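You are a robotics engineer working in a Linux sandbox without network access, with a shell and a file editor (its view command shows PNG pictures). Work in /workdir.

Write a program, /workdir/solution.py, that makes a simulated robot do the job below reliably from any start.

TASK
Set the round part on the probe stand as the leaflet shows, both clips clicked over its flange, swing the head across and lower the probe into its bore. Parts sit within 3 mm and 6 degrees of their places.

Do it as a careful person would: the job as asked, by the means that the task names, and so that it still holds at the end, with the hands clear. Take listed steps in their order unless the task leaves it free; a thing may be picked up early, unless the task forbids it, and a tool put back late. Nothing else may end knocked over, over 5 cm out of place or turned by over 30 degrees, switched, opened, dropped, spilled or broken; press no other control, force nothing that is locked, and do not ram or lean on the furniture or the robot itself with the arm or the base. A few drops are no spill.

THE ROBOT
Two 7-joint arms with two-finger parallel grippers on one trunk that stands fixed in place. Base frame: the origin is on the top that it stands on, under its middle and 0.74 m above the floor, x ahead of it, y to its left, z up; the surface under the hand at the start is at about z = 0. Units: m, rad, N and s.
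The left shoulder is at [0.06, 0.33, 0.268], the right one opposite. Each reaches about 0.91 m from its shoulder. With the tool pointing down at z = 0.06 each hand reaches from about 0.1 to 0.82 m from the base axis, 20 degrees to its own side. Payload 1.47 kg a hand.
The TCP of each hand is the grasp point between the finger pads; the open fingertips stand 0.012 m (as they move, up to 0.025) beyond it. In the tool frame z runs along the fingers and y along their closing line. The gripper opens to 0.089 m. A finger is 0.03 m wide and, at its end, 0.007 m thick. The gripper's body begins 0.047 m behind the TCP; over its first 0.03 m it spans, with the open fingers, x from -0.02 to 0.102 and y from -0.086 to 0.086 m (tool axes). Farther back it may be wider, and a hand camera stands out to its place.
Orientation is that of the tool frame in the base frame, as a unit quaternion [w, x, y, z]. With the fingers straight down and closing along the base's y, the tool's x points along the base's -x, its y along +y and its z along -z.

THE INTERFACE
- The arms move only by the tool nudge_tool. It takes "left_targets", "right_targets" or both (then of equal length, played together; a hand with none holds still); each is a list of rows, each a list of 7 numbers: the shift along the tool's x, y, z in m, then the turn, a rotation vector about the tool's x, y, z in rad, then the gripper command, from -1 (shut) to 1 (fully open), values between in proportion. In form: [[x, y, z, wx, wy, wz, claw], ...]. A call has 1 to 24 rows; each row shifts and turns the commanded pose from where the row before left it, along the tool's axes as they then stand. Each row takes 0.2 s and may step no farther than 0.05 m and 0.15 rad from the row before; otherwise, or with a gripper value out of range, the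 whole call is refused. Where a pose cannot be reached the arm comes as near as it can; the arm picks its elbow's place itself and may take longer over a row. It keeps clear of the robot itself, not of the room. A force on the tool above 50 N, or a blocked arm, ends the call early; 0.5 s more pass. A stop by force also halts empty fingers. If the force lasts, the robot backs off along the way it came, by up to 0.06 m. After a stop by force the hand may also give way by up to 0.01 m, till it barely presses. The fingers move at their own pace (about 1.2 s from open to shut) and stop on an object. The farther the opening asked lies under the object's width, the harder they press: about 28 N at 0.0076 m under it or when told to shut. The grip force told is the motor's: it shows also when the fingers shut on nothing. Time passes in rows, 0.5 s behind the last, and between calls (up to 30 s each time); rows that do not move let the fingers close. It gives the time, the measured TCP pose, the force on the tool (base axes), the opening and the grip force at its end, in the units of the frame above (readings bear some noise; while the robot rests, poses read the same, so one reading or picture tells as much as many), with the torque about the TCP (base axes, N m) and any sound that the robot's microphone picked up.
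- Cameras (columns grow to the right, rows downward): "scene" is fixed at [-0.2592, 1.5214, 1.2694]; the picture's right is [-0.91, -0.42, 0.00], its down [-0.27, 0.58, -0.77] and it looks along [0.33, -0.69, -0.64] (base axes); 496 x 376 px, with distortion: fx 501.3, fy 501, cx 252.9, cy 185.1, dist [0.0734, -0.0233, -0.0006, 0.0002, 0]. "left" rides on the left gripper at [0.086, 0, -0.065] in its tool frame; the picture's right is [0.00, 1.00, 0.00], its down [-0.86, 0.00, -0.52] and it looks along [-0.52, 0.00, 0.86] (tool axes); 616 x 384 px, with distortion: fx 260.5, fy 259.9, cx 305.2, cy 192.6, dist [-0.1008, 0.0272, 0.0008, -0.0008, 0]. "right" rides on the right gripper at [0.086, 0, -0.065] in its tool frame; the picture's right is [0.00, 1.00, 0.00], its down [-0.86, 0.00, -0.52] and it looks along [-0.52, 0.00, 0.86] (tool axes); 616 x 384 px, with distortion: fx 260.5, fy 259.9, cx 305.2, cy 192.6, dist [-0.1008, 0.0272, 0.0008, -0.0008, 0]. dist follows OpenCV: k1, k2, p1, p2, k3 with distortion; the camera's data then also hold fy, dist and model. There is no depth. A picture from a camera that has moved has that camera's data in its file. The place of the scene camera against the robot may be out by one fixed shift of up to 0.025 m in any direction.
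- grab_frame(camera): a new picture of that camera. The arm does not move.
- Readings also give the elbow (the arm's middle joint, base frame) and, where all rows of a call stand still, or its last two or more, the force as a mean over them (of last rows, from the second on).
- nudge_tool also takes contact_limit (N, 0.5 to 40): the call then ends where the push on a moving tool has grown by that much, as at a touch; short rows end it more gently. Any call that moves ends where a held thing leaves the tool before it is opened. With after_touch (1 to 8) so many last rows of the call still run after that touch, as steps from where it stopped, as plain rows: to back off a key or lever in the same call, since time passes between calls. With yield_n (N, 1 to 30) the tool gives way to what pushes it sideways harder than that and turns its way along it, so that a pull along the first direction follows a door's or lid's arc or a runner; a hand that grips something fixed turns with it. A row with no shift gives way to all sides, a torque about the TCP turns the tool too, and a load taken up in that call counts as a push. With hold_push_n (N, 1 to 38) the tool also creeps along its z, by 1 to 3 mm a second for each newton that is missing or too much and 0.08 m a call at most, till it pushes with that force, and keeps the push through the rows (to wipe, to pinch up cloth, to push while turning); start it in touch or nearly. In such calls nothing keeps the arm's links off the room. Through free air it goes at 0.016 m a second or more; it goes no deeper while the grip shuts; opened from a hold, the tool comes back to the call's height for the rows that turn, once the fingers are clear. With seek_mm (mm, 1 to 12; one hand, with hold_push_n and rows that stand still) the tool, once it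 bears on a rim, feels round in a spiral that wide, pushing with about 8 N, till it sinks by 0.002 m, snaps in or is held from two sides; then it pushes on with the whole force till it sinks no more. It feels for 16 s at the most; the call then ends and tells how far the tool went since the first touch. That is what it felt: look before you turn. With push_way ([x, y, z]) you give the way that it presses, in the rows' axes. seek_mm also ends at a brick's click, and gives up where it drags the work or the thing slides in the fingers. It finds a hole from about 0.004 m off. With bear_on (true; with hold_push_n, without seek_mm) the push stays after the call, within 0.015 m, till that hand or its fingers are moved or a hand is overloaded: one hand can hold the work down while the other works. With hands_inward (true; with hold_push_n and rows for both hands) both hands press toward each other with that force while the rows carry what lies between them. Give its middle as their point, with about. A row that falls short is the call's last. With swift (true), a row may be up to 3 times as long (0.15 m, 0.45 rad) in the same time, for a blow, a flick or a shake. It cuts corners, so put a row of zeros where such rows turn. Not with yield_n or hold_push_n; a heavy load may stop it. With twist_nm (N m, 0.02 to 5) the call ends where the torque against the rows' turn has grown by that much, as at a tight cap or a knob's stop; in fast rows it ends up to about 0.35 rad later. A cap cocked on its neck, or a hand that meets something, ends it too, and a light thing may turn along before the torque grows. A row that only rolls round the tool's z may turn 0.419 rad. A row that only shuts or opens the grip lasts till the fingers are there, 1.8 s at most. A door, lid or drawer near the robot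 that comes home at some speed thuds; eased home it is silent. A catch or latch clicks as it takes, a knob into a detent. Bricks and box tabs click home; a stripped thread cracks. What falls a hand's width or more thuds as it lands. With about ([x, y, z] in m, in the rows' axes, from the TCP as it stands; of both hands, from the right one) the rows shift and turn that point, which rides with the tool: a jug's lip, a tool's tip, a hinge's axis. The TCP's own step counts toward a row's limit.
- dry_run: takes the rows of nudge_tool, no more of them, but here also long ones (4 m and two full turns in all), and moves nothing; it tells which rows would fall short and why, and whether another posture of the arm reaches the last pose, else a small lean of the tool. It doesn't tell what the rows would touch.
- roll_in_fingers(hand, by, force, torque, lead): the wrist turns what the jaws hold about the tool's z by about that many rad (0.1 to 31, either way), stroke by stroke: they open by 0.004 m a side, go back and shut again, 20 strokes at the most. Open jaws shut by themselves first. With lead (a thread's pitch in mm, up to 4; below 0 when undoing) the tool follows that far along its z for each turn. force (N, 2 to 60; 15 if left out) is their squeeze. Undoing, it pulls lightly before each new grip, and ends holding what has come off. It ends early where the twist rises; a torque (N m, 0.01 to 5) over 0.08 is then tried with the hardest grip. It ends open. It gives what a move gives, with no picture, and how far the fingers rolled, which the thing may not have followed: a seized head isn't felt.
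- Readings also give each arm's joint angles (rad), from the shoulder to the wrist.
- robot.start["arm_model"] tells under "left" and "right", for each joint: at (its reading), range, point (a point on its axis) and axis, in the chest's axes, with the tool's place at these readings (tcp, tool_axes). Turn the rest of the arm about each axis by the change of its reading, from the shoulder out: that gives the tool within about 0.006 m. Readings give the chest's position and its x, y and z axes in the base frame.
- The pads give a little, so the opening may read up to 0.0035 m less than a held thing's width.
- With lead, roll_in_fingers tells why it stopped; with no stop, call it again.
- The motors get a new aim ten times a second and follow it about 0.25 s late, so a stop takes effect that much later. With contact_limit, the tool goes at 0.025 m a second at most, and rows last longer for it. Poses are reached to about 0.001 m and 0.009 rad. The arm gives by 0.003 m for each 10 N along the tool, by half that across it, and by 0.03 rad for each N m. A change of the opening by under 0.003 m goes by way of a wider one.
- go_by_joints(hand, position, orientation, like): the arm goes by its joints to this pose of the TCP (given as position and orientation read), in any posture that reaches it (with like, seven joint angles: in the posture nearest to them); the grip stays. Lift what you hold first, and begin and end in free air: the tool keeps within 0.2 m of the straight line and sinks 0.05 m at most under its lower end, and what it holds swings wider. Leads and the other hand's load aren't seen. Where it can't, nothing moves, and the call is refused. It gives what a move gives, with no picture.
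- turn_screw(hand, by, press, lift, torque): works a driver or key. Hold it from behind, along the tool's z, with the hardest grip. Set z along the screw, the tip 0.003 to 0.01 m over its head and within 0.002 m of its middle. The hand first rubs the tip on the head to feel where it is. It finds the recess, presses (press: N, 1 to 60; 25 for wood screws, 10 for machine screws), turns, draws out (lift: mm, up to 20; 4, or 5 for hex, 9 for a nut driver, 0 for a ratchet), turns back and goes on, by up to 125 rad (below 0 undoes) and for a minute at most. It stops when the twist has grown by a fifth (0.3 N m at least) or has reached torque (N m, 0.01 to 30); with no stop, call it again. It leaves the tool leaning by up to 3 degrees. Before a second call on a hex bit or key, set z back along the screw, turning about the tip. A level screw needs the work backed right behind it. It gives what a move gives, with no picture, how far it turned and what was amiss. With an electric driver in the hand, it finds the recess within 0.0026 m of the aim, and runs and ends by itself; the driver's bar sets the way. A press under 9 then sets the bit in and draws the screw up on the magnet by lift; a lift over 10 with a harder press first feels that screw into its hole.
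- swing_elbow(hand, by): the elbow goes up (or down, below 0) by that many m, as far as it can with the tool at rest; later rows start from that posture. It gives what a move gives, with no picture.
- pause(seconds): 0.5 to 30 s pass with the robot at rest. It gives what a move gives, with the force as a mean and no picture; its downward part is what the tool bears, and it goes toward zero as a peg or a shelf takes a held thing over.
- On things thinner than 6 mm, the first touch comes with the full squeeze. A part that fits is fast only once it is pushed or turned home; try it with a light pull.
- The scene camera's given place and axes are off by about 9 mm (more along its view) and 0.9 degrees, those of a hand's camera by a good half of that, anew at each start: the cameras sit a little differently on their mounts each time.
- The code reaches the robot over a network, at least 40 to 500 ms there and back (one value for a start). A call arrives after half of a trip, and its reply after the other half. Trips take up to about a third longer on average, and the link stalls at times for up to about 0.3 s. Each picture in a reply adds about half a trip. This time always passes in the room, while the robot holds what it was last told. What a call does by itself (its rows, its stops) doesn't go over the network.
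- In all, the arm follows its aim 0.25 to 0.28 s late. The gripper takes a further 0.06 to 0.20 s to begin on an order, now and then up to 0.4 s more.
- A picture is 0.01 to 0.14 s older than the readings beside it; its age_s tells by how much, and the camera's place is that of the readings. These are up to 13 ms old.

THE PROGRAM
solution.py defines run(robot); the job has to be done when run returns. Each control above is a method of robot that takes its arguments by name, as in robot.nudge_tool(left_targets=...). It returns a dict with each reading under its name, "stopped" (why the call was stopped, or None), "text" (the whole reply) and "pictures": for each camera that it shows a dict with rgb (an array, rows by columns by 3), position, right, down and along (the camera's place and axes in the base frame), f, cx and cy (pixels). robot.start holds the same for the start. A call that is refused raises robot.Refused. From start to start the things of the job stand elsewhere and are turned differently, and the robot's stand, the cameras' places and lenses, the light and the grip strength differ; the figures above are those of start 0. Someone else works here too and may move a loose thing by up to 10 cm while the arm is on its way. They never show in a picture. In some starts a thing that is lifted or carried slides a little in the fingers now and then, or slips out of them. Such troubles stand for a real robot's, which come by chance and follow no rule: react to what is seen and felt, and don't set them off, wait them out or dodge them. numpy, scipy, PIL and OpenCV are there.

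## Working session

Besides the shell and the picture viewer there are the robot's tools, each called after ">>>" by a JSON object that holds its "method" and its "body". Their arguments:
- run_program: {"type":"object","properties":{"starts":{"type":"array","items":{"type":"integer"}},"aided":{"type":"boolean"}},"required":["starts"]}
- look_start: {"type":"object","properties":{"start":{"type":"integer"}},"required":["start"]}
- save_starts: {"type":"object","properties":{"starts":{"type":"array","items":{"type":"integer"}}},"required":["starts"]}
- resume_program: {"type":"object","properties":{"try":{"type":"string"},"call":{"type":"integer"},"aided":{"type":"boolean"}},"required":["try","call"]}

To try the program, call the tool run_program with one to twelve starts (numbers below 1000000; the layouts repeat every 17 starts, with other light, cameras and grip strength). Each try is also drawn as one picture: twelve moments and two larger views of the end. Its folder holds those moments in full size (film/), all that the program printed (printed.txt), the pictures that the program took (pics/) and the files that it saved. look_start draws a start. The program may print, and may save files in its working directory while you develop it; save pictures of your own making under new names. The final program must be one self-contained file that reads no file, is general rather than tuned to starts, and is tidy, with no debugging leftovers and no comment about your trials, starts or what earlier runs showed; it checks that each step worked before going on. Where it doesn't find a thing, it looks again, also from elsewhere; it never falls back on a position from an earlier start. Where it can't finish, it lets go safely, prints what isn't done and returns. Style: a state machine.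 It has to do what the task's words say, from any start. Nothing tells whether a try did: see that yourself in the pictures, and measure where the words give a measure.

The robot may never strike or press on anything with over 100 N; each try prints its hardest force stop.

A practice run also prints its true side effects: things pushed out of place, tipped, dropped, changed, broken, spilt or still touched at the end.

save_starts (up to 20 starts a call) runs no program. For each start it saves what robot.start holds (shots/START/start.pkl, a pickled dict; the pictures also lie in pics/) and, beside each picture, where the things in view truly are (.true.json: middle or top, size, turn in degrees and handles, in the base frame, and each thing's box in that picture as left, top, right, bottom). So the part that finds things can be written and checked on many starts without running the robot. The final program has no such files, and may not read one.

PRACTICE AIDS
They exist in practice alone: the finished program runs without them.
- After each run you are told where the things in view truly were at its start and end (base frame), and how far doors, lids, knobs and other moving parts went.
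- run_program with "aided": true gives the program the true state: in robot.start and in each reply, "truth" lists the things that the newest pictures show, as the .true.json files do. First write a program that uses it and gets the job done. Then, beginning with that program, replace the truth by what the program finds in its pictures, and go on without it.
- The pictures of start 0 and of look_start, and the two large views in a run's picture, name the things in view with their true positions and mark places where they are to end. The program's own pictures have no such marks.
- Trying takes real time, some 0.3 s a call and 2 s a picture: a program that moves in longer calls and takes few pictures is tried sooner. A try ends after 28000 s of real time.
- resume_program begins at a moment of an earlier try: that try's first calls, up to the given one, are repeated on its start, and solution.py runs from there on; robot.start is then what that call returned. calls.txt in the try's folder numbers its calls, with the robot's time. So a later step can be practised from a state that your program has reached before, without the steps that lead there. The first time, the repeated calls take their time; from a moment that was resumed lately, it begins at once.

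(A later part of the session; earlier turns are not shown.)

```bash
cd /workdir; for d in runs/039*; do echo == $d; ./lg $(basename $d) | grep '^#' | grep -v 'STATE\|# load\|# cam\|# height\|# holder\|centring pin' | cut -c1-130; done
```

```text
== runs/039_start54
# cpu 35
# glass insert q0.70 mid [205. 534.3 7. ] tilt 0.0 axis 112 x -47/0
# round part q0.74 mid [109.5 431.5 12. ] tilt 0.0 axis -26 x 18/-0
# clip q0.62 mid [138.2 165.1 5.5] tilt 88.1 axis -4 x -94/-18
# clip q0.60 mid [174.5 244.3 8. ] tilt 86.8 axis 3 x -86/-8
# glass insert q0.70 mid [205.3 534.5 7. ] tilt 0.0 axis 171 x 112/-0
# plan the glass insert [264. 418.] 2.8 lean 0 0 width 52.0 lift [-0. 0. 45.] at [ 0. -0. 26.3]
# DROP glass insert mid [205. 534. 50.]
# SETBACK the glass insert has left the fingers
# glass insert q0.87 mid [206. 539.8 7. ] tilt 0.0 axis 69 x 20/-0
# glass insert q0.79 mid [205.9 539.7 7. ] tilt 0.0 axis -92 x 168/0
# plan the glass insert [264. 418.] 2.7 lean 0 0 width 52.0 lift [-0. -0. 45.] at [ 3. -0. 26.3]
# DROP glass insert seat [264. 418. 83.]
# SETBACK the glass insert has left the fingers
# glass insert q0.81 mid [259.8 416.3 44.9] tilt 8.6 axis 29 x 74/-6
# glass insert q0.78 mid [259.8 416.1 45.3] tilt 9.7 axis 25 x 74/-6
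# plan the glass insert [264. 418.] 4.2 lean 3 10 width 52.0 lift [ 2. -2. 45.] at [-10.2 -0. 27.7]
# check the glass insert 0.58 [ 0.7 -0.2 -0.7 0. -1.6 0. ]
# round part q0.81 mid [109. 432.3 12. ] tilt 0.0 axis 86 x 119/-0
# plan the round part [264. 418.] 2.6 lean 30 30 width 36.6 lift [-0. 0. 45.] at [20. -0. 35.]
# DROP round part mid [118. 441. 59.]
# SETBACK the round part has left the fingers
# round part q0.87 mid [122.6 419.5 12. ] tilt 0.0 axis 115 x 21/0
# round part q0.83 mid [122.6 419.5 12. ] tilt 0.0 axis 56 x 22/-0
# plan the round part [264. 418.] 2.6 lean 30 30 width 36.6 lift [ 0. -0. 45.] at [20. -0. 35.]
# DROP round part seat [264. 417. 93.]
# SETBACK the round part has left the fingers
# round part q0.75 mid [264.9 419. 60.7] tilt 1.2 axis -69 x -159/-0
# round part q0.62 mid [264.7 419. 60.8] tilt 1.7 axis -121 x -159/-1
# check the round part 0.61 [ 0.6 0.4 -0.1 0.1 -0.4 0. ]
== runs/039_start58
# cpu 38
# glass insert q0.54 mid [110.2 638.4 7. ] tilt 0.0 axis 126 x 18/0
# round part q0.57 mid [356.9 683.7 12. ] tilt 0.0 axis -148 x 119/0
# clip q0.63 mid [273.8 266.2 7.3] tilt 85.6 axis 125 x 36/-6
# clip q0.55 mid [ 74.8 556.7 8.6] tilt 87.1 axis -18 x -107/-10
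# glass insert q0.72 mid [109.5 638.8 7. ] tilt 0.0 axis -99 x 74/0
# plan the glass insert [264. 518.] 2.3 lean 0 0 width 52.0 lift [ 0. -0. 45.] at [ 0. 0. 26.3]
# DROP glass insert mid [212. 563. 68.]
# SETBACK the glass insert has left the fingers
# glass insert q0.77 mid [121. 558. 7.] tilt 0.0 axis -109 x -81/-0
# glass insert q0.57 mid [121.2 557.9 7. ] tilt 0.0 axis 130 x -136/0
# plan the glass insert [264. 518.] 2.6 lean 0 0 width 52.0 lift [-0. 0. 45.] at [-9. 0. 26.3]
# DROP glass insert seat [263. 518. 83.]
# SETBACK the glass insert has left the fingers
# glass insert q0.80 mid [259.1 534.2 45.5] tilt 1.6 axis -137 x 42/2
# glass insert q0.59 mid [259.5 534.4 46.5] tilt 2.1 axis 91 x 42/-1
# plan the glass insert [264. 518.] 2.6 lean 2 0 width 52.0 lift [-0. 0. 45.] at [ 3. 0. 26.3]
# check the glass insert 0.52 [ 0.3 0.3 -1.2 -0.2 1.8 0. ]
# plan the holder [316. 286.] 6.8 lean 60 30 width 12.0 lift [-0. -0. 45.] at [ 1.5 -0. 43.1]
# round part q0.74 mid [357.4 684.5 12. ] tilt 0.0 axis 179 x 120/-0
# head 0.79 [-0.3 0.2] now [40.4 0.3]
# round part q0.70 mid [357.9 684.9 12. ] tilt 0.0 axis -16 x 120/0
# plan the round part [264. 518.] 2.1 lean 30 30 width 36.6 lift [ 0. 0. 45.] at [20. -0. 35.]
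# DROP round part mid [385. 431. 116.]
# SETBACK the round part has left the fingers
# round part q0.38 mid [412.6 445.1 30.3] tilt 9.1 axis -68 x 22/-0
# round part q0.76 mid [412.3 446.9 22.6] tilt 170.8 axis 114 x -13/-6
# SETBACK the fingers cannot get at the round part
# round part q0.74 mid [412.5 446.9 22.4] tilt 172.2 axis 111 x -14/-4
# SETBACK the fingers cannot get at the round part
# round part q0.67 mid [411.9 446.6 21.8] tilt 171.4 axis 110 x -13/-5
# SETBACK the fingers cannot get at the round part
# round part q0.71 mid [411.8 446.7 21.7] tilt 171.3 axis 110 x -13/-5
# SETBACK the fingers cannot get at the round part
# round part q0.71 mid [411.8 446.8 21.8] tilt 171.9 axis 110 x -14/-5
# SETBACK the fingers cannot get at the round part
# round part q0.69 mid [412. 446.6 22.3] tilt 171.7 axis 107 x -14/-4
# SETBACK the fingers cannot get at the round part
# round part q0.73 mid [411.9 446.8 21.5] tilt 171.7 axis 111 x -13/-5
# SETBACK the fingers cannot get at the round part
# round part q0.77 mid [411.9 446.8 21.8] tilt 171.6 axis 112 x -13/-5
# SETBACK the fingers cannot get at the round part
# round part q0.72 mid [411.9 446.6 22. ] tilt 171.9 axis 112 x -13/-5
# SETBACK the fingers cannot get at the round part
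== runs/039_start62
# cpu 38
# glass insert q0.66 mid [148.3 659.7 7. ] tilt 0.0 axis -173 x -42/0
# round part q0.67 mid [346.5 694.3 12. ] tilt 0.0 axis -162 x 167/-0
# clip q0.61 mid [247.4 618.8 7.4] tilt 88.8 axis -26 x -116/-2
# clip q0.57 mid [232.2 193.4 8.9] tilt 88.4 axis 8 x -82/-10
# glass insert q0.74 mid [148.3 659.9 7. ] tilt 0.0 axis -103 x -43/-0
# plan the glass insert [265. 518.] 2.5 lean 0 0 width 52.0 lift [ 0. -0. 45.] at [ 0. -0. 26.3]
# DROP glass insert mid [199. 628. 63.]
# SETBACK the glass insert has left the fingers
# glass insert q0.89 mid [202.4 662.7 7. ] tilt 0.0 axis 116 x -82/0
# glass insert q0.74 mid [203. 662.6 7. ] tilt 0.0 axis -68 x 117/0
# plan the glass insert [265. 518.] 2.2 lean 0 0 width 52.0 lift [-0. -0. 45.] at [ 0. 0. 26.3]
# DROP glass insert seat [264. 518. 84.]
# SETBACK the glass insert has left the fingers
# glass insert q0.66 mid [248.9 511.5 46.3] tilt 0.8 axis -143 x 164/-0
# glass insert q0.70 mid [248.6 511.5 46.4] tilt 0.6 axis 42 x 164/0
# plan the glass insert [265. 518.] 2.5 lean 1 0 width 52.0 lift [ 0. -0. 45.] at [ 0. 0. 26.3]
# check the glass insert 0.63 [-0. 0.9 -0.7 -0.2 0.3 0. ]
# round part q0.82 mid [346.3 694.5 12. ] tilt 0.0 axis 177 x 166/-0
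# plan the round part [265. 518.] 2.7 lean 40 40 width 36.6 lift [-27. -1. 48.] at [22.3 0. 33.4]
# DROP round part mid [259. 525. 93.]
# SETBACK the round part has left the fingers
# round part q0.63 mid [281.7 486. 58.1] tilt 11.9 axis -69 x -176/3
# round part q0.66 mid [282. 486.1 58.7] tilt 14.3 axis -61 x -175/6
# plan the round part [265. 518.] 1.5 lean 14 0 width 36.6 lift [ 7. -1. 44.] at [ 0. 0. 37.2]
# DROP round part seat [265. 519. 94.]
# SETBACK the round part has left the fingers
# round part q0.76 mid [264.1 518.7 60.3] tilt 2.3 axis -138 x 166/-1
# round part q0.61 mid [263.9 518.4 61. ] tilt 2.0 axis 144 x 166/-2
# check the round part 0.59 [-0.5 0.3 0.1 1.6 -0.5 0. ]
== runs/039_start67
# cpu 37
# glass insert q0.69 mid [116.5 550.5 7. ] tilt 0.0 axis 136 x -81/0
# round part q0.72 mid [ 89.9 441.9 12. ] tilt 0.0 axis 0 x 73/-0
# clip q0.65 mid [397.2 309.1 7.2] tilt 84.6 axis 148 x 59/-6
# clip q0.52 mid [242.3 133.2 11.1] tilt 80.5 axis -161 x 106/18
# glass insert q0.80 mid [116.6 550.9 7. ] tilt 0.0 axis -155 x 71/0
# plan the glass insert [264. 418.] 2.8 lean 0 0 width 52.0 lift [-0. 0. 45.] at [ 9. 0. 26.3]
# DROP glass insert mid [166. 525. 67.]
# SETBACK the glass insert has left the fingers
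# glass insert q0.92 mid [157.1 529.6 7. ] tilt 0.0 axis -131 x 21/0
# glass insert q0.78 mid [157.6 529.8 7. ] tilt 0.0 axis -76 x 20/0
# plan the glass insert [264. 418.] 3.0 lean 0 0 width 52.0 lift [ 0. 0. 45.] at [ 9. 0. 26.3]
# DROP glass insert seat [264. 417. 84.]
# SETBACK the glass insert has left the fingers
# glass insert q0.79 mid [263.5 416.9 41. ] tilt 1.0 axis -59 x 66/1
# glass insert q0.73 mid [263.2 417.1 41.5] tilt 1.5 axis 35 x 66/-1
# check the glass insert 0.61 [-0.7 -0.1 -0.9 0.2 0.2 -0. ]
# round part q0.81 mid [ 88.8 442.2 12. ] tilt 0.0 axis 116 x -92/0
# plan the round part [264. 418.] 2.3 lean 30 30 width 36.6 lift [-0. 0. 45.] at [20. -0. 35.]
# DROP round part mid [137. 460. 95.]
# SETBACK the round part has left the fingers
# round part q0.82 mid [124. 463.1 12. ] tilt 0.0 axis 66 x 167/0
# round part q0.72 mid [123.8 463.2 12. ] tilt 0.0 axis 62 x 34/-0
# plan the round part [264. 418.] 2.3 lean 20 20 width 36.6 lift [-0. 0. 45.] at [14.5 -0. 36.2]
# DROP round part seat [264. 418. 94.]
# SETBACK the round part has left the fingers
# round part q0.73 mid [264.4 418.8 60.8] tilt 2.8 axis -59 x 73/2
# round part q0.60 mid [264.3 418.8 60.8] tilt 1.3 axis -127 x 73/1
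# check the round part 0.6 [ 0.5 1.5 0.4 1.4 0.5 -0. ]
```

```bash
cd /workdir; ./lg 039_start58 | grep -A75 'DROP round' | grep 'PIC\|#' | head -40; cat dev/show.py; cat src/h_grasp.py
```

```text
# DROP round part mid [385. 431. 116.]
# SETBACK the round part has left the fingers
# STATE recover call 378
# STATE search call 379
382 PIC v088
385 PIC v089
391 PIC v090
# cam [ 1.7 6.7 -0.8 -5.6 9.3 5.3] stand [263.5 517.9 0. ]
# round part q0.38 mid [412.6 445.1 30.3] tilt 9.1 axis -68 x 22/-0
# STATE choose call 391
# STATE inspect call 391
394 PIC v091
398 PIC v092
400 PIC v093
404 PIC v094
408 PIC v095
# round part q0.76 mid [412.3 446.9 22.6] tilt 170.8 axis 114 x -13/-6
# STATE plan call 408
# SETBACK the fingers cannot get at the round part
# STATE recover call 408
# STATE choose call 408
# STATE inspect_holder call 408
410 PIC v096
413 PIC v097
416 PIC v098
# holder q0.63 mid [345.1 284.4 10. ] tilt 0.0 axis 0 x -4/0
# STATE inspect call 416
422 PIC v099
426 PIC v100
430 PIC v101
# round part q0.74 mid [412.5 446.9 22.4] tilt 172.2 axis 111 x -14/-4
# STATE plan call 430
# SETBACK the fingers cannot get at the round part
# STATE recover call 430
# STATE choose call 430
import sys; exec(open('/workdir/dev/load.py').read())
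run=sys.argv[1]; n=int(sys.argv[2]); ims=[]
for k in sys.argv[3:]:
    d=pickle.load(open(f'/workdir/runs/{run}/v{int(k):03d}.pkl','rb')); im=cv2.imdecode(d['pic']['rgb'],1); cv2.putText(im,k,(5,20),0,0.7,(0,0,255),2); ims.append(im)
sheet(ims,n)


# ---------------------------------------------------------------- choosing grips

SPINS = np.arange(24) * 15 * DEG
SLANTS = np.array([0, 30, -30, 55, -55, 78, -78]) * DEG


@dataclass
class Holds:
    """Tool poses in a thing's frame that pinch it (spins x holds), with each hold's tilt and how unsure it is."""
    kind: Kind
    width: float
    poses: np.ndarray
    tilts: np.ndarray
    costs: np.ndarray

    @property
    def wings(self):
        """The pieces that stand out beyond what is pinched."""
        return [piece for piece in self.kind.shape.pieces if length(piece.vertices[:, :2]).max() > self.width / 2 + MM]


def pinches(kind, waist, frames, steepest):
    """The holds on a waist in each of some frames, with the tool tilted by up to so many degrees from its axis."""
    tilts, across, along = (grid.ravel() for grid in np.meshgrid(
        np.arange(-steepest, min(steepest + 1, 180), 10) * DEG, np.arange(-24, 25, 3) * MM,
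        np.arange(-12, 20, 1.5) * MM, indexing="ij"))
    width, (low, high) = 2 * waist.radii[0], waist.heights
    tip = fingertip(width)
    poses = shift(0, 0, (low + high) / 2) @ turn(1, np.pi + tilts) @ shift(np.stack([across, 0 * across, along - tip], 1))
    line = apply(inverse(poses), np.linspace(low + MM, high - MM, 30)[:, None] * UP)
    inside = np.minimum(PAD_HALF_WIDTH - np.abs(line[..., 0]), tip - line[..., 2])
    bite = np.sqrt(ramp(inside, 0.5 * MM, 5 * MM)).mean(1) * (high - low - 2 * MM)
    keep = bite > 3 * MM
    costs = (7 * MM / bite[keep]) ** 2 + (4.5 * MM / bite[keep]) ** 6 + 0.3 * (across[keep] / PAD_HALF_WIDTH) ** 2
    return Holds(kind, width, frames[:, None] @ poses[keep], tilts[keep], costs)


def holds_round(thing, waist, steepest):
    """The holds all round a waist; on a lying thing most of them close about level."""
    nearly_level = np.array([-10, -5, 5, 10, 170, 175, 185, 190]) * DEG
    spins = SPINS if thing.is_upright else np.concatenate([SPINS, nearly_level]) + heading(thing.pose[2, :2])
    return pinches(thing.kind, waist, turn(2, spins), steepest)


def all_holds(thing):
    """The holds that will do to carry a thing as it stands or lies, be it by its two ends."""
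    if thing.is_upright:
        return [holds_round(thing, thing.kind.waists[0], 90)]
    half = thing.kind.shape.middle[2]
    ends = shift(0, 0, half) @ turn(0, np.array([-1, 1]) * np.pi / 2)
    return [*(holds_round(thing, waist, 180) for waist in thing.kind.waists),
            pinches(thing.kind, Round((-4, 4), half / MM), ends, 180)]


@dataclass
class Access:
    """One way for the hand to come to a thing or to its seat."""
    grip: np.ndarray        # the tool's pose there
    lift: np.ndarray        # the straight way from there into free air
    joints: np.ndarray      # the posture at the end of that way
    hold: np.ndarray        # the tool's pose in the thing's frame
    width: float
    opening: float


class Accesses:
    """All the ways to have the fingers on a thing at one pose, with a cost for each spin and hold.

    The fingertips are checked for all of them at once, the hand and the arm only for those that come into question.
    A thing that may drop into its seat is held higher by as much as keeps the fingertips off the rim.
    """

    DOUBT = 0.15            # the cost of each check that is still to be made

    def __init__(self, pilot, world, holds, pose, play, slants=SLANTS, depth=0.0, drop=0.0):
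        self.pilot, self.holds, self.slants, self.opening = pilot, holds, slants, holds.width + 2 * play
        self.others, self.outline = world, apply(pose, holds.kind.shape.vertices[::2])
        self.world = world.altered(added=[Thing(Kind("wings", Shape(*holds.wings)), pose)] if holds.wings else [])
        self.opened, self.shut = finger_spheres(self.opening, fine=True), finger_spheres(holds.width, fine=True)
        self.hand = hand_spheres(self.opening)
        self.grips, self.lifts = pose @ holds.poses, np.zeros(holds.poses.shape[:2] + (3,))
        self.checks = np.zeros(holds.poses.shape[:2], int)
        tips, open_tips = (part[(part[:, 3] < 2 * MM) & (np.abs(part[:, 0]) > 0.013)] for part in (self.shut, self.opened))
        raised = np.clip(pose[2, 3] + depth + 3 * MM - lowest(self.grips, tips), 0, drop)
        self.grips[..., 2, 3] += raised
        above_table = np.minimum(2 * (lowest(self.grips, np.vstack([tips, open_tips])) - 0.4 * MM),
                                 lowest(self.grips, HAND_BODY) - 5 * MM)
        self.room = self.room_left(self.grips, np.minimum(above_table, 0.012), ((tips, MM),))
        lean = np.arccos(-self.grips[..., 2, 2].clip(-1, 1))
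        self.costs = 0.3 * (lean / (45 * DEG)) ** 2 + 100 * raised + self.tightness(self.room) + 3 * self.DOUBT
        for snag in world.snags:
            off = np.abs(self.grips - snag)
            self.costs += 1.5 * ramp(off[..., :3, :3].max((-1, -2)), 0.7, 0) * (length(off[..., :3, 3]) < 0.04)

    @staticmethod
    def tightness(room):
        return np.where(room > 0, 1.2 * MM / (np.abs(room) + 0.4 * MM), np.inf)

    def room_left(self, grips, room, parts):
        """What is left of the room once some more parts of the hand, each with its berth, have been checked."""
        room = room.copy()
        for part, berth in parts:
            left = room > 0
            if left.any():
                room[left] = np.minimum(room[left], self.world.clearance(grips[left], part) - berth)
        return room

    def can_leave(self, lift):
        """Whether the thing itself comes no nearer to its neighbours on this way; out of a hole it leads straight up."""
        room = self.others.distance(self.outline + np.linspace(0, 1, 7)[:, None, None] * lift, 0.01).min(1)
        return room.min() > min(room[0] - MM, 4 * MM) and (room[0] > -4 * MM or lift[2] > 0.99 * length(lift))

    def body_costs(self, group):
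        """What it costs in addition to have room for the gripper's body."""
        grips, before = self.grips[group], self.room[group]
        room = np.where(self.pilot.kinematics.hand_room(grips, self.hand) > MM, before, 0)
        self.room[group] = self.room_left(grips, room, ((HAND_BODY, 4 * MM),))
        return self.tightness(self.room[group]) - self.tightness(before)

    def way_costs(self, group):
        """What it costs in addition to have room for the fingers and a way out, in the plane between the pads."""
        grips = self.grips[group]
        room = self.room_left(grips, self.room[group], ((self.opened, MM), (self.shut, MM)))
        lifts, best = np.zeros((len(grips), 3)), np.full(len(grips), np.inf)
        level = np.cross(UP, grips[0, :3, 1])
        level /= length(level) + 1e-9
        for slant in self.slants:
            lift = np.cos(slant) * np.cross(grips[0, :3, 1], level) + np.sin(slant) * level
            lift, extra = lift * (0.045 + 0.02 * abs(np.sin(slant))), 0.3 * slant ** 2
            left = np.where(self.tightness(room) + extra < best, room, 0)
            if not (left > 0).any() or lift[2] < 0.01 or not self.can_leave(lift):
                continue
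            left[self.pilot.kinematics.hand_room(shift(lift) @ grips, self.hand) < MM] = 0
            for share, berth in ((1, 7 * MM), (0.7, 4 * MM), (0.4, 4 * MM), (0.2, 4 * MM)):
                left = self.room_left(shift(share * lift) @ grips, left, ((HAND_BODY, berth), (self.opened, MM)))
            costs = self.tightness(left) + extra
            lifts[costs < best], best = lift, np.minimum(costs, best)
        self.lifts[group] = lifts
        return best - self.tightness(self.room[group])

    def checked(self, spin, hold):
        """The access, if all has been checked for it; otherwise one more check is made, for it and its like."""
        grip, lift, done = self.grips[spin, hold], self.lifts[spin, hold], self.checks[spin, hold]
        alike = (self.holds.tilts == self.holds.tilts[hold]) & np.isfinite(self.costs[spin]) & (self.checks[spin] == done)
        if done == 0:
            costs = self.body_costs((spin, alike))
        elif done == 1:
            alike &= length(self.grips[spin, :, :3, 3] - grip[:3, 3]) < 8 * MM
            costs = self.way_costs((spin, alike))
        else:
            posture = self.pilot.posture([shift(lift) @ grip, grip], self.hand)
            if posture and done > 2:
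                return Access(grip, lift, posture[1], self.holds.poses[spin, hold], self.holds.width, self.opening)
            costs = max(posture[0] - 0.5, 0) if posture else np.inf
        self.costs[spin, alike] += costs - self.DOUBT
        self.checks[spin, alike] += 1
        return None

    def best(self):
        """The cheapest access, if there is any."""
        while np.isfinite(self.costs.min()):
            access = self.checked(*np.unravel_index(self.costs.argmin(), self.costs.shape))
            if access:
                return access
        return None


def accesses_to(seat, pilot, world, holds):
    """A thing goes straight down into a hole; onto the table it may come at a slant."""
    return Accesses(pilot, world, holds, seat.pose, 3 * MM, SLANTS[:1] if seat.depth else SLANTS, seat.depth, seat.drop)


@dataclass
class Transfer:
    cost: float
    pick: Access
    put: Access
    goal: Seat


def best_transfer(picks, puts, goal, limit):
    """The cheapest pair of accesses with one hold; None if there is none under the limit."""
    best, tried = None, np.zeros(picks.costs.shape, bool)
    while True:
        totals = picks.costs + (puts.costs.min(0) if goal.any_spin else puts.costs) + picks.holds.costs
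        totals[tried] = np.inf
        spin, hold = np.unravel_index(totals.argmin(), totals.shape)
        if not totals[spin, hold] < limit:
            return best
        pick = picks.checked(spin, hold)
        put = pick and puts.checked(puts.costs[:, hold].argmin() if goal.any_spin else spin, hold)
        if put:
            tried[spin] |= picks.holds.tilts == picks.holds.tilts[hold]
            contortion = np.square(pick.joints - put.joints)[:6 if goal.any_spin else 7].sum()
            cost = totals[spin, hold] + 0.1 * max(contortion - 5, 0)
            if cost < limit:
                best, limit = Transfer(cost, pick, replace(put, hold=pick.hold), goal), cost


class Planner:
    """Chooses the next move of a thing: to its seat, upright into the holder, or to a better place on the table."""

    LIMIT, FAIR, HOLDER_TOLL, TABLE_TOLL = 16.0, 5.0, 0.7, 1.0

    def __init__(self, pilot, thing, seat, play):
        self.pilot, self.world, self.thing, self.play = pilot, pilot.world.altered([thing]), thing, play
        self.holds = holds_round(thing, thing.kind.waists[0], 90)
        goals = [(0.0, seat)]
        if thing.kind.anchor and not thing.is_upright:
            goals += [(self.HOLDER_TOLL, hole) for holder in self.world.things if holder.kind is HOLDER
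                      for hole in holes_of(holder, thing.kind) if not any(map(hole.is_taken_by, self.world.things))]
        self.goals = [(toll, goal, accesses_to(goal, pilot, self.world, self.holds)) for toll, goal in goals]

    def picks(self, holds, pose):
        return Accesses(self.pilot, self.world, holds, pose, self.play)

    def best(self):
        direct = self.onward(self.thing.pose, self.LIMIT)
        if direct and direct.cost < self.FAIR:
            return direct
        return self.detour(direct.cost - self.TABLE_TOLL) or direct if direct else self.detour()

    def onward(self, pose, limit):
        """The best transfer from a pose into a hole."""
        picks, best = self.picks(self.holds, pose), None
        for toll, goal, puts in self.goals:
            transfer = best_transfer(picks, puts, goal, limit - toll)
            if transfer:
                limit = transfer.cost = transfer.cost + toll
                best = transfer
        return best

    def all_picks(self):
        """All the ways to take the thing up.  A lying pin may be taken askew: it turns as the fingers close."""
        thing = self.thing
        picks = [self.picks(holds, thing.pose) for holds in all_holds(thing)]
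        for skew in np.array([12, -12, 24, -24]) * DEG if thing.kind is PIN and not thing.is_upright else ():
            pose = shift(thing.middle) @ turn(2, skew) @ shift(-thing.middle) @ thing.pose
            picks.append(Accesses(self.pilot, self.world, self.holds, pose, self.play + 8 * MM * abs(skew)))
            picks[-1].costs += 1 + 3 * abs(skew)
        return [accesses for accesses in picks if accesses.best()]

    def open_spots(self):
        """A few open places on the table that the arm reaches with ease."""
        spots = self.world.clutter.ground[::2, ::2].reshape(-1, 3)
        low, high = (self.world.distance(spots + z * UP, 0.16) for z in (0.015, 0.16))
        reach = length(spots - self.pilot.kinematics.base[:3, 3])
        costs = (3 * ramp(low, 0.08, 0.04) + 2 * ramp(high, 0.16, 0.06) + 3 * ramp(reach, 0.3, 0.16)
                 + 3 * ramp(reach, 0.42, 0.56) + 2 * length(spots - self.thing.middle))
        costs[low < self.thing.kind.shape.reach + 0.008] = np.inf
        for _ in range(3):
            if np.isfinite(costs.min()):
                yield spots[costs.argmin()]
                costs[length(spots - spots[costs.argmin()]) < 0.08] = np.inf

    def resting_places(self):
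        """Seats on the table with the thing lying as it does now, its top end more or less toward the arm."""
        thing = self.thing
        centred = shift(-thing.middle * [1, 1, 0]) @ thing.pose
        for spot in self.open_spots():
            if thing.is_upright and thing.kind.is_round:
                yield Seat("the table", thing.kind, shift(spot) @ centred)
                continue
            toward_arm = heading(self.pilot.kinematics.base[:3, 3] - spot) - heading(thing.pose[:3, 2])
            for aside in np.array([0, 45, -45, 90, -90]) * DEG:
                yield Seat("the table", thing.kind, shift(spot) @ turn(2, toward_arm + aside) @ centred, any_spin=False)

    def detour(self, limit=1.5 * LIMIT):
        """The best transfer to a place on the table from which there is a good way on."""
        picks, best = self.all_picks(), None
        for goal in self.resting_places() if picks else ():
            onward = self.onward(goal.pose, min(limit - 1.5, self.LIMIT))
            for accesses in picks if onward else ():
                puts = accesses_to(goal, self.pilot, self.world, accesses.holds)
                transfer = best_transfer(accesses, puts, goal, limit - onward.cost)
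                if transfer:
                    best, limit = transfer, transfer.cost + onward.cost
            if best and limit < best.cost + self.FAIR:
                break
        return best


def access_from_above(pilot, thing, waist, way, play):
    """A grip on a waist from above with which the hand can follow the thing through some poses."""
    width, lift, (low, high) = 2 * waist.radii[0], 0.045 * UP, waist.heights
    world, opening, options = pilot.world.altered([thing]), width + 2 * play, []
    hand = np.vstack([HAND_BODY, finger_spheres(opening, fine=True), finger_spheres(width, fine=True)])
    for bite in np.linspace(min(high - low - 3 * MM, 0.017), 5 * MM, 4):
        for spin in SPINS:
            hold = shift(waist.at + (high - bite + fingertip(width)) * UP) @ turn(2, spin) @ turn(1, np.pi)
            grips = np.array([shift(lift) @ way[0], *way, shift(lift) @ way[-1]]) @ hold
            posture = world.clearance(grips, hand).min() > play / 2 and pilot.posture(grips, hand_spheres(opening))
            if posture:
                options.append((posture[0] + 0.3 * abs(np.cos(spin)), Access(grips[1], lift, posture[1], hold, width, opening)))
        if options:
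            return min(options, key=lambda option: option[0])[1]
    raise NoWay(f"the hand cannot get at the {thing.kind.name} from above")
```

```bash
cd /workdir; python dev/show.py 039_start58 2 91 92 93 95
```

```text
(no output)
```

View /workdir/pics/a.png

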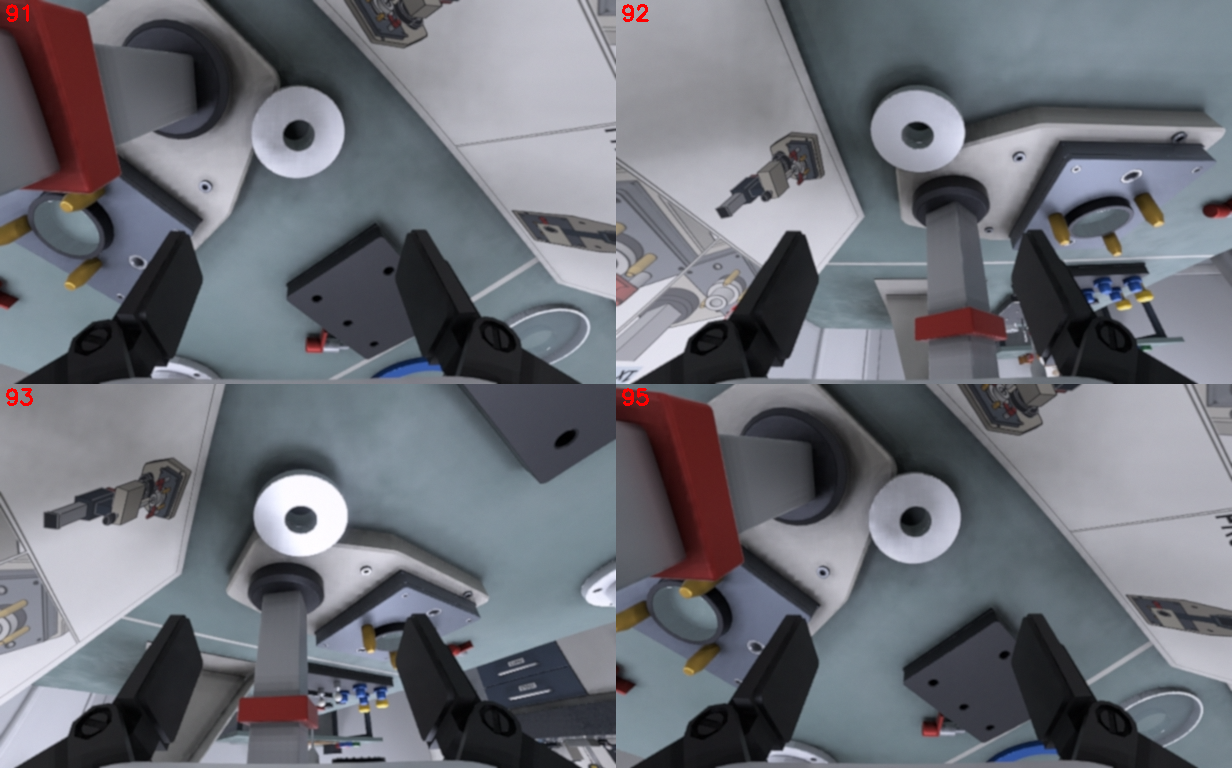

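```bash
cd /workdir; cat src/d_world.py src/g_lookout.py; cat dev/sub.py; cat dev/off.py; awk 'length>120{c++} length>130{d++} END{print c,d}' src/*.py
```

```text
# ---------------------------------------------------------------- the known world

class Clutter:
    """Whatever else stands on the table, as heights over a grid; what has not been seen counts as full."""

    CELL, CORNER, CELLS = 0.006, np.array([-0.24, -0.3, 0.0]), (176, 236, 62)
    TALLEST = 0.276         # of the leaflets
    KIT_HEIGHT = 0.084      # of the parts and fixtures of other jobs
    STEEPEST = 2.2          # slope of a leaflet, which leans away from the robot

    def __init__(self):
        self.ground = self.CORNER + self.CELL * np.moveaxis(np.indices(self.CELLS[:2] + (1,))[..., 0], 0, -1)
        self.heights = np.full(self.CELLS[:2], self.TALLEST)
        self.rebuild()

    def carve(self, picture):
        """Whatever lies on a line of sight to bare table is empty."""
        bare = (picture.colours["table"] > 0.5).astype(np.uint8)
        bare = cv2.dilate(cv2.erode(bare, np.ones((5, 5))), np.ones((3, 3)))
        for z in np.concatenate([np.arange(0, 8), np.arange(8, self.TALLEST / self.CELL, 2)]) * self.CELL:
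            higher = self.heights > z
            pixels = (picture.project(self.ground[higher] + z * UP) + 0.5).clip(0, picture.camera.size - 1).astype(int)
            self.heights[higher] = np.where(bare[pixels[:, 1], pixels[:, 0]], z, self.heights[higher])

    def make_room(self, thing):
        """A thing that is known by its shape is no clutter."""
        near = thing.distance((self.ground + 5 * MM * UP).reshape(-1, 3)) < 0.016
        self.heights[near.reshape(self.heights.shape)] = 0

    def leaflet_faces(self, heights):
        """Heights that cover the leaflets.  Their ends overhang, so each rises from its foot whatever shows under it."""
        tall = ndimage.binary_opening((heights > 2 * self.KIT_HEIGHT) & (self.ground[..., 0] > 0.25), np.ones((9, 9)))
        foot = ndimage.binary_dilation(tall, np.ones((1, 3)), 25, mask=heights > 0)
        foot = ndimage.binary_dilation(foot, np.ones((3, 3)), 8, mask=heights > 0)
        faces = np.zeros_like(heights)
        for behind in range(36):
            faces[behind:][foot[:len(foot) - behind]] = self.STEEPEST * (behind + 2) * self.CELL
        return ndimage.maximum_filter1d(faces, 5).clip(0, self.TALLEST)

    def rebuild(self):
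        """Work out the distances anew.  Low, narrow strips are tape; narrow slits come from green in drawings."""
        heights = np.where(self.heights > 0.015, self.heights, ndimage.grey_opening(self.heights, (3, 3)))
        heights = ndimage.grey_closing(heights, (5, 5))
        heights = np.maximum(np.minimum(heights, self.KIT_HEIGHT), self.leaflet_faces(heights))
        free = np.arange(self.CELLS[2]) * self.CELL >= heights[..., None] - MM
        self.field = (ndimage.distance_transform_edt(free) * self.CELL - 3 * MM).astype(np.float32)

    def distance(self, points):
        return ndimage.map_coordinates(self.field, ((points - self.CORNER) / self.CELL).T, order=1, mode="nearest")


class World:
    """The table, the things whose places are known, and the clutter."""

    FAR_SIDE, RIGHT_SIDE = 0.72, -0.24      # beyond these are the wall and the other arm

    def __init__(self, base):
        self.things = [Thing(Kind("mast", MAST), np.eye(4)), Thing(Kind("pedestal", PEDESTAL), base)]
        self.clutter = Clutter()
        self.snags = []     # tool poses at which something went wrong

    def update_clutter(self, pictures):
        for picture in pictures:
            self.clutter.carve(picture)
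        for thing in self.things:
            if thing.is_sure:
                self.clutter.make_room(thing)
        self.clutter.rebuild()

    def altered(self, without=(), added=()):
        """The same world with some things taken out or put in."""
        other = copy.copy(self)
        other.things = [thing for thing in self.things if thing not in without] + list(added)
        return other

    def distance(self, points, horizon=0.09):
        """Distance of points (... x 3) from everything that stands on the table."""
        flat = points.reshape(-1, 3)
        out = np.minimum(self.clutter.distance(flat), np.minimum(self.FAR_SIDE - flat[:, 0], flat[:, 1] - self.RIGHT_SIDE))
        middles = np.array([thing.middle for thing in self.things])
        for thing, gap in zip(self.things, length(middles - middles.clip(*extent(flat)))):
            if gap < thing.kind.shape.reach + horizon:
                out = np.minimum(out, thing.distance(flat, horizon))
        return out.reshape(points.shape[:-1])

    def room_round(self, centres, radii):
        """The least room round each set of spheres (... x M)."""
        return (self.distance(centres, radii.max() + 0.03) - radii).min(-1)

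    def clearance(self, poses, body):
        """The least room round a body of spheres at each of some poses."""
        return self.room_round(apply(poses, body[:, :3]), body[:, 3])


class Lookout:
    """Brings the hand camera to places from which it sees what is asked for."""

    MOUNT = np.array([0.086, 0.0, -0.065])
    SQUINT = 21 * DEG       # between the fingers' direction and the line of sight to the open part of a picture

    def __init__(self, robot, pilot):
        self.robot, self.pilot, self.arm, self.world = robot, pilot, pilot.arm, pilot.world
        self.camera = Camera(robot.start["pictures"][self.arm.side])

    def snap(self):
        data = self.robot.grab_frame(camera=self.arm.side)["pictures"][self.arm.side]
        fingers = finger_spheres(self.arm.gap) if self.arm.opening else finger_spheres(self.arm.gap + 6 * MM, fine=True)
        centres, radii = self.arm.kinematics.link_spheres(self.arm.kinematics.frames(self.arm.joints))
        blockers = np.column_stack([np.vstack([apply(self.arm.pose, fingers[:, :3]), centres[0]]),
                                    np.concatenate([fingers[:, 3], radii])])
        return Picture(self.camera, data, blockers)

    def look(self, points, distance, lean=30 * DEG, earlier=(), without=(), yaw=None):
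        """A picture of some points, leaning by about so much, from another side than the earlier pictures."""
        target, hand = np.mean(points, 0), hand_spheres(FULL_GAP)
        if self.arm.opening != FULL_GAP:
            hand = np.vstack([hand, finger_spheres(self.arm.gap)])
        yaws, leans, spans = (grid.ravel() for grid in np.meshgrid(
            np.arange(24) * 15 * DEG, np.array([-70, -55, -42, -30, -15, 0, 15, 30]) * DEG, [1, 1.3, 1.7, 2.2]))
        poses = (shift(target) @ turn(2, yaws) @ turn(1, np.pi + leans) @ shift(-distance * spans[:, None] * UP)
                 @ turn(1, self.SQUINT) @ shift(-self.MOUNT))
        room = np.minimum(self.world.clearance(poses, hand), lowest(poses, hand) - 0.035)
        yaws, leans, spans, poses, room = (values[room > 0.014] for values in (yaws, leans, spans, poses, room))
        eyes = apply(poses, self.MOUNT)
        lines = points[:, None] + (eyes[:, None, None] - points[:, None]) * np.geomspace(0.03, 1, 24)[:, None]
        hidden = (self.world.altered(without).distance(lines) < 0).any(-1).mean(-1)
        costs = 6 * hidden + (np.abs(np.abs(leans) - lean) / (20 * DEG)) ** 2 + 2.5 * (spans - 1) + 0.01 / room
        if yaw is not None:
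            costs += np.abs(wrap(yaws - yaw))
        for picture in earlier:
            former = (picture.eye - target) / length(picture.eye - target)
            costs += 3 * ramp(np.arccos(((eyes - target) @ former / length(eyes - target)).clip(-1, 1)), 50 * DEG, 0)
        options = []
        for k in np.argsort(costs)[:200]:
            posture = self.pilot.posture([poses[k]], hand)
            if posture:
                options.append((costs[k] + posture[0] + 0.25 * np.abs(posture[1] - self.arm.joints).max(), posture[1]))
            if len(options) == 10:
                break
        for _, joints in sorted(options, key=lambda option: option[0])[:4]:
            with contextlib.suppress(NoWay):
                self.pilot.travel(joints, hand_spheres(self.arm.gap))
                self.arm.grip(FULL_GAP)
                return self.snap()
        raise NoWay("no place to look from")

    def look_round(self, points, count=3, distance=0.16, without=(), earlier=()):
        pictures = []
        for _ in range(count):
            pictures.append(self.look(points, distance, earlier=[*earlier, *pictures], without=without))
        return pictures
def _p(f): return '/workdir/'+(f if '/' in f else 'src/'+f)
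def sub(f,a,b):
    f=_p(f); s=open(f).read(); assert s.count(a)==1,(f,a,s.count(a)); open(f,'w').write(s.replace(a,b))
def between(f,a,b,new):
    f=_p(f); s=open(f).read(); i=s.index(a); j=s.index(b,i); open(f,'w').write(s[:i]+new+s[j:])
exec(open('/workdir/dev/load.py').read())
_d=describe
exec(open('/workdir/dev/trace.py').read())
class Fake:
    class Refused(Exception): pass
    calls=0
    def note(s,*a): print('#',*[round(float(x),2) if isinstance(x,np.floating) else x for x in a])
def offline(run,call):
    d=pickle.load(open(f'/workdir/runs/{run}/s{call:03d}.pkl','rb')); r=Fake(); r.start=dict(d['start'])
    job=TracedJob(r); job.restore(d); setq(job,d['joints']); return job
def setq(job,q):
    T=KIN.frames(q)[0,6]; job.arm.reply={**job.arm.reply,'left_joint angles':q,'left_position':T[:3,3],'left_orientation':np.roll(Rotation.from_matrix(T[:3,:3]).as_quat(),1)}
def pics(run,ks,job): return load([f'/workdir/runs/{run}/v{k:03d}.pkl' for k in ks],job.lookout.camera)
def last(run,i=-1): return int(sorted(glob.glob(f'/workdir/runs/{run}/s[0-9]*.pkl'))[i][-7:-4])
SURVEYS=[r.split('/')[-1] for r in sorted(glob.glob('/workdir/runs/02[12]_*')) if glob.glob(r+'/s0*.pkl')]
def truthof(P,name):
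    L={}
    for p in P:
        for t in (p.truth['things'] if isinstance(p.truth,dict) else p.truth or []):
            if t['name']==name: L[tuple(np.round(t['centre'][:2],2))]=t
    return list(L.values())
def layout(k):
    d=pickle.load(open(f'/workdir/lay/s{k:03d}.pkl','rb')); r=Fake(); r.start=dict(d['start'])
    job=TracedJob(r); job.restore(d); setq(job,np.array([-.5,-.5,.1,2.2,0,1.4,1.])); return job
LAYOUTS=[int(f[-7:-4]) for f in sorted(glob.glob('/workdir/lay/s*.pkl'))]

def raw(run):
    f=open(f'/workdir/runs/{run}/raw.pkl','rb'); out={}
    try:
        while True: c=pickle.load(f); out[c[0]]=c[1:]
    except EOFError: return out
def poseof(r):
    T=shift(r['left_position']); T[:3,:3]=Rotation.from_quat(np.roll(r['left_orientation'],-1)).as_matrix(); return T
33 4
```

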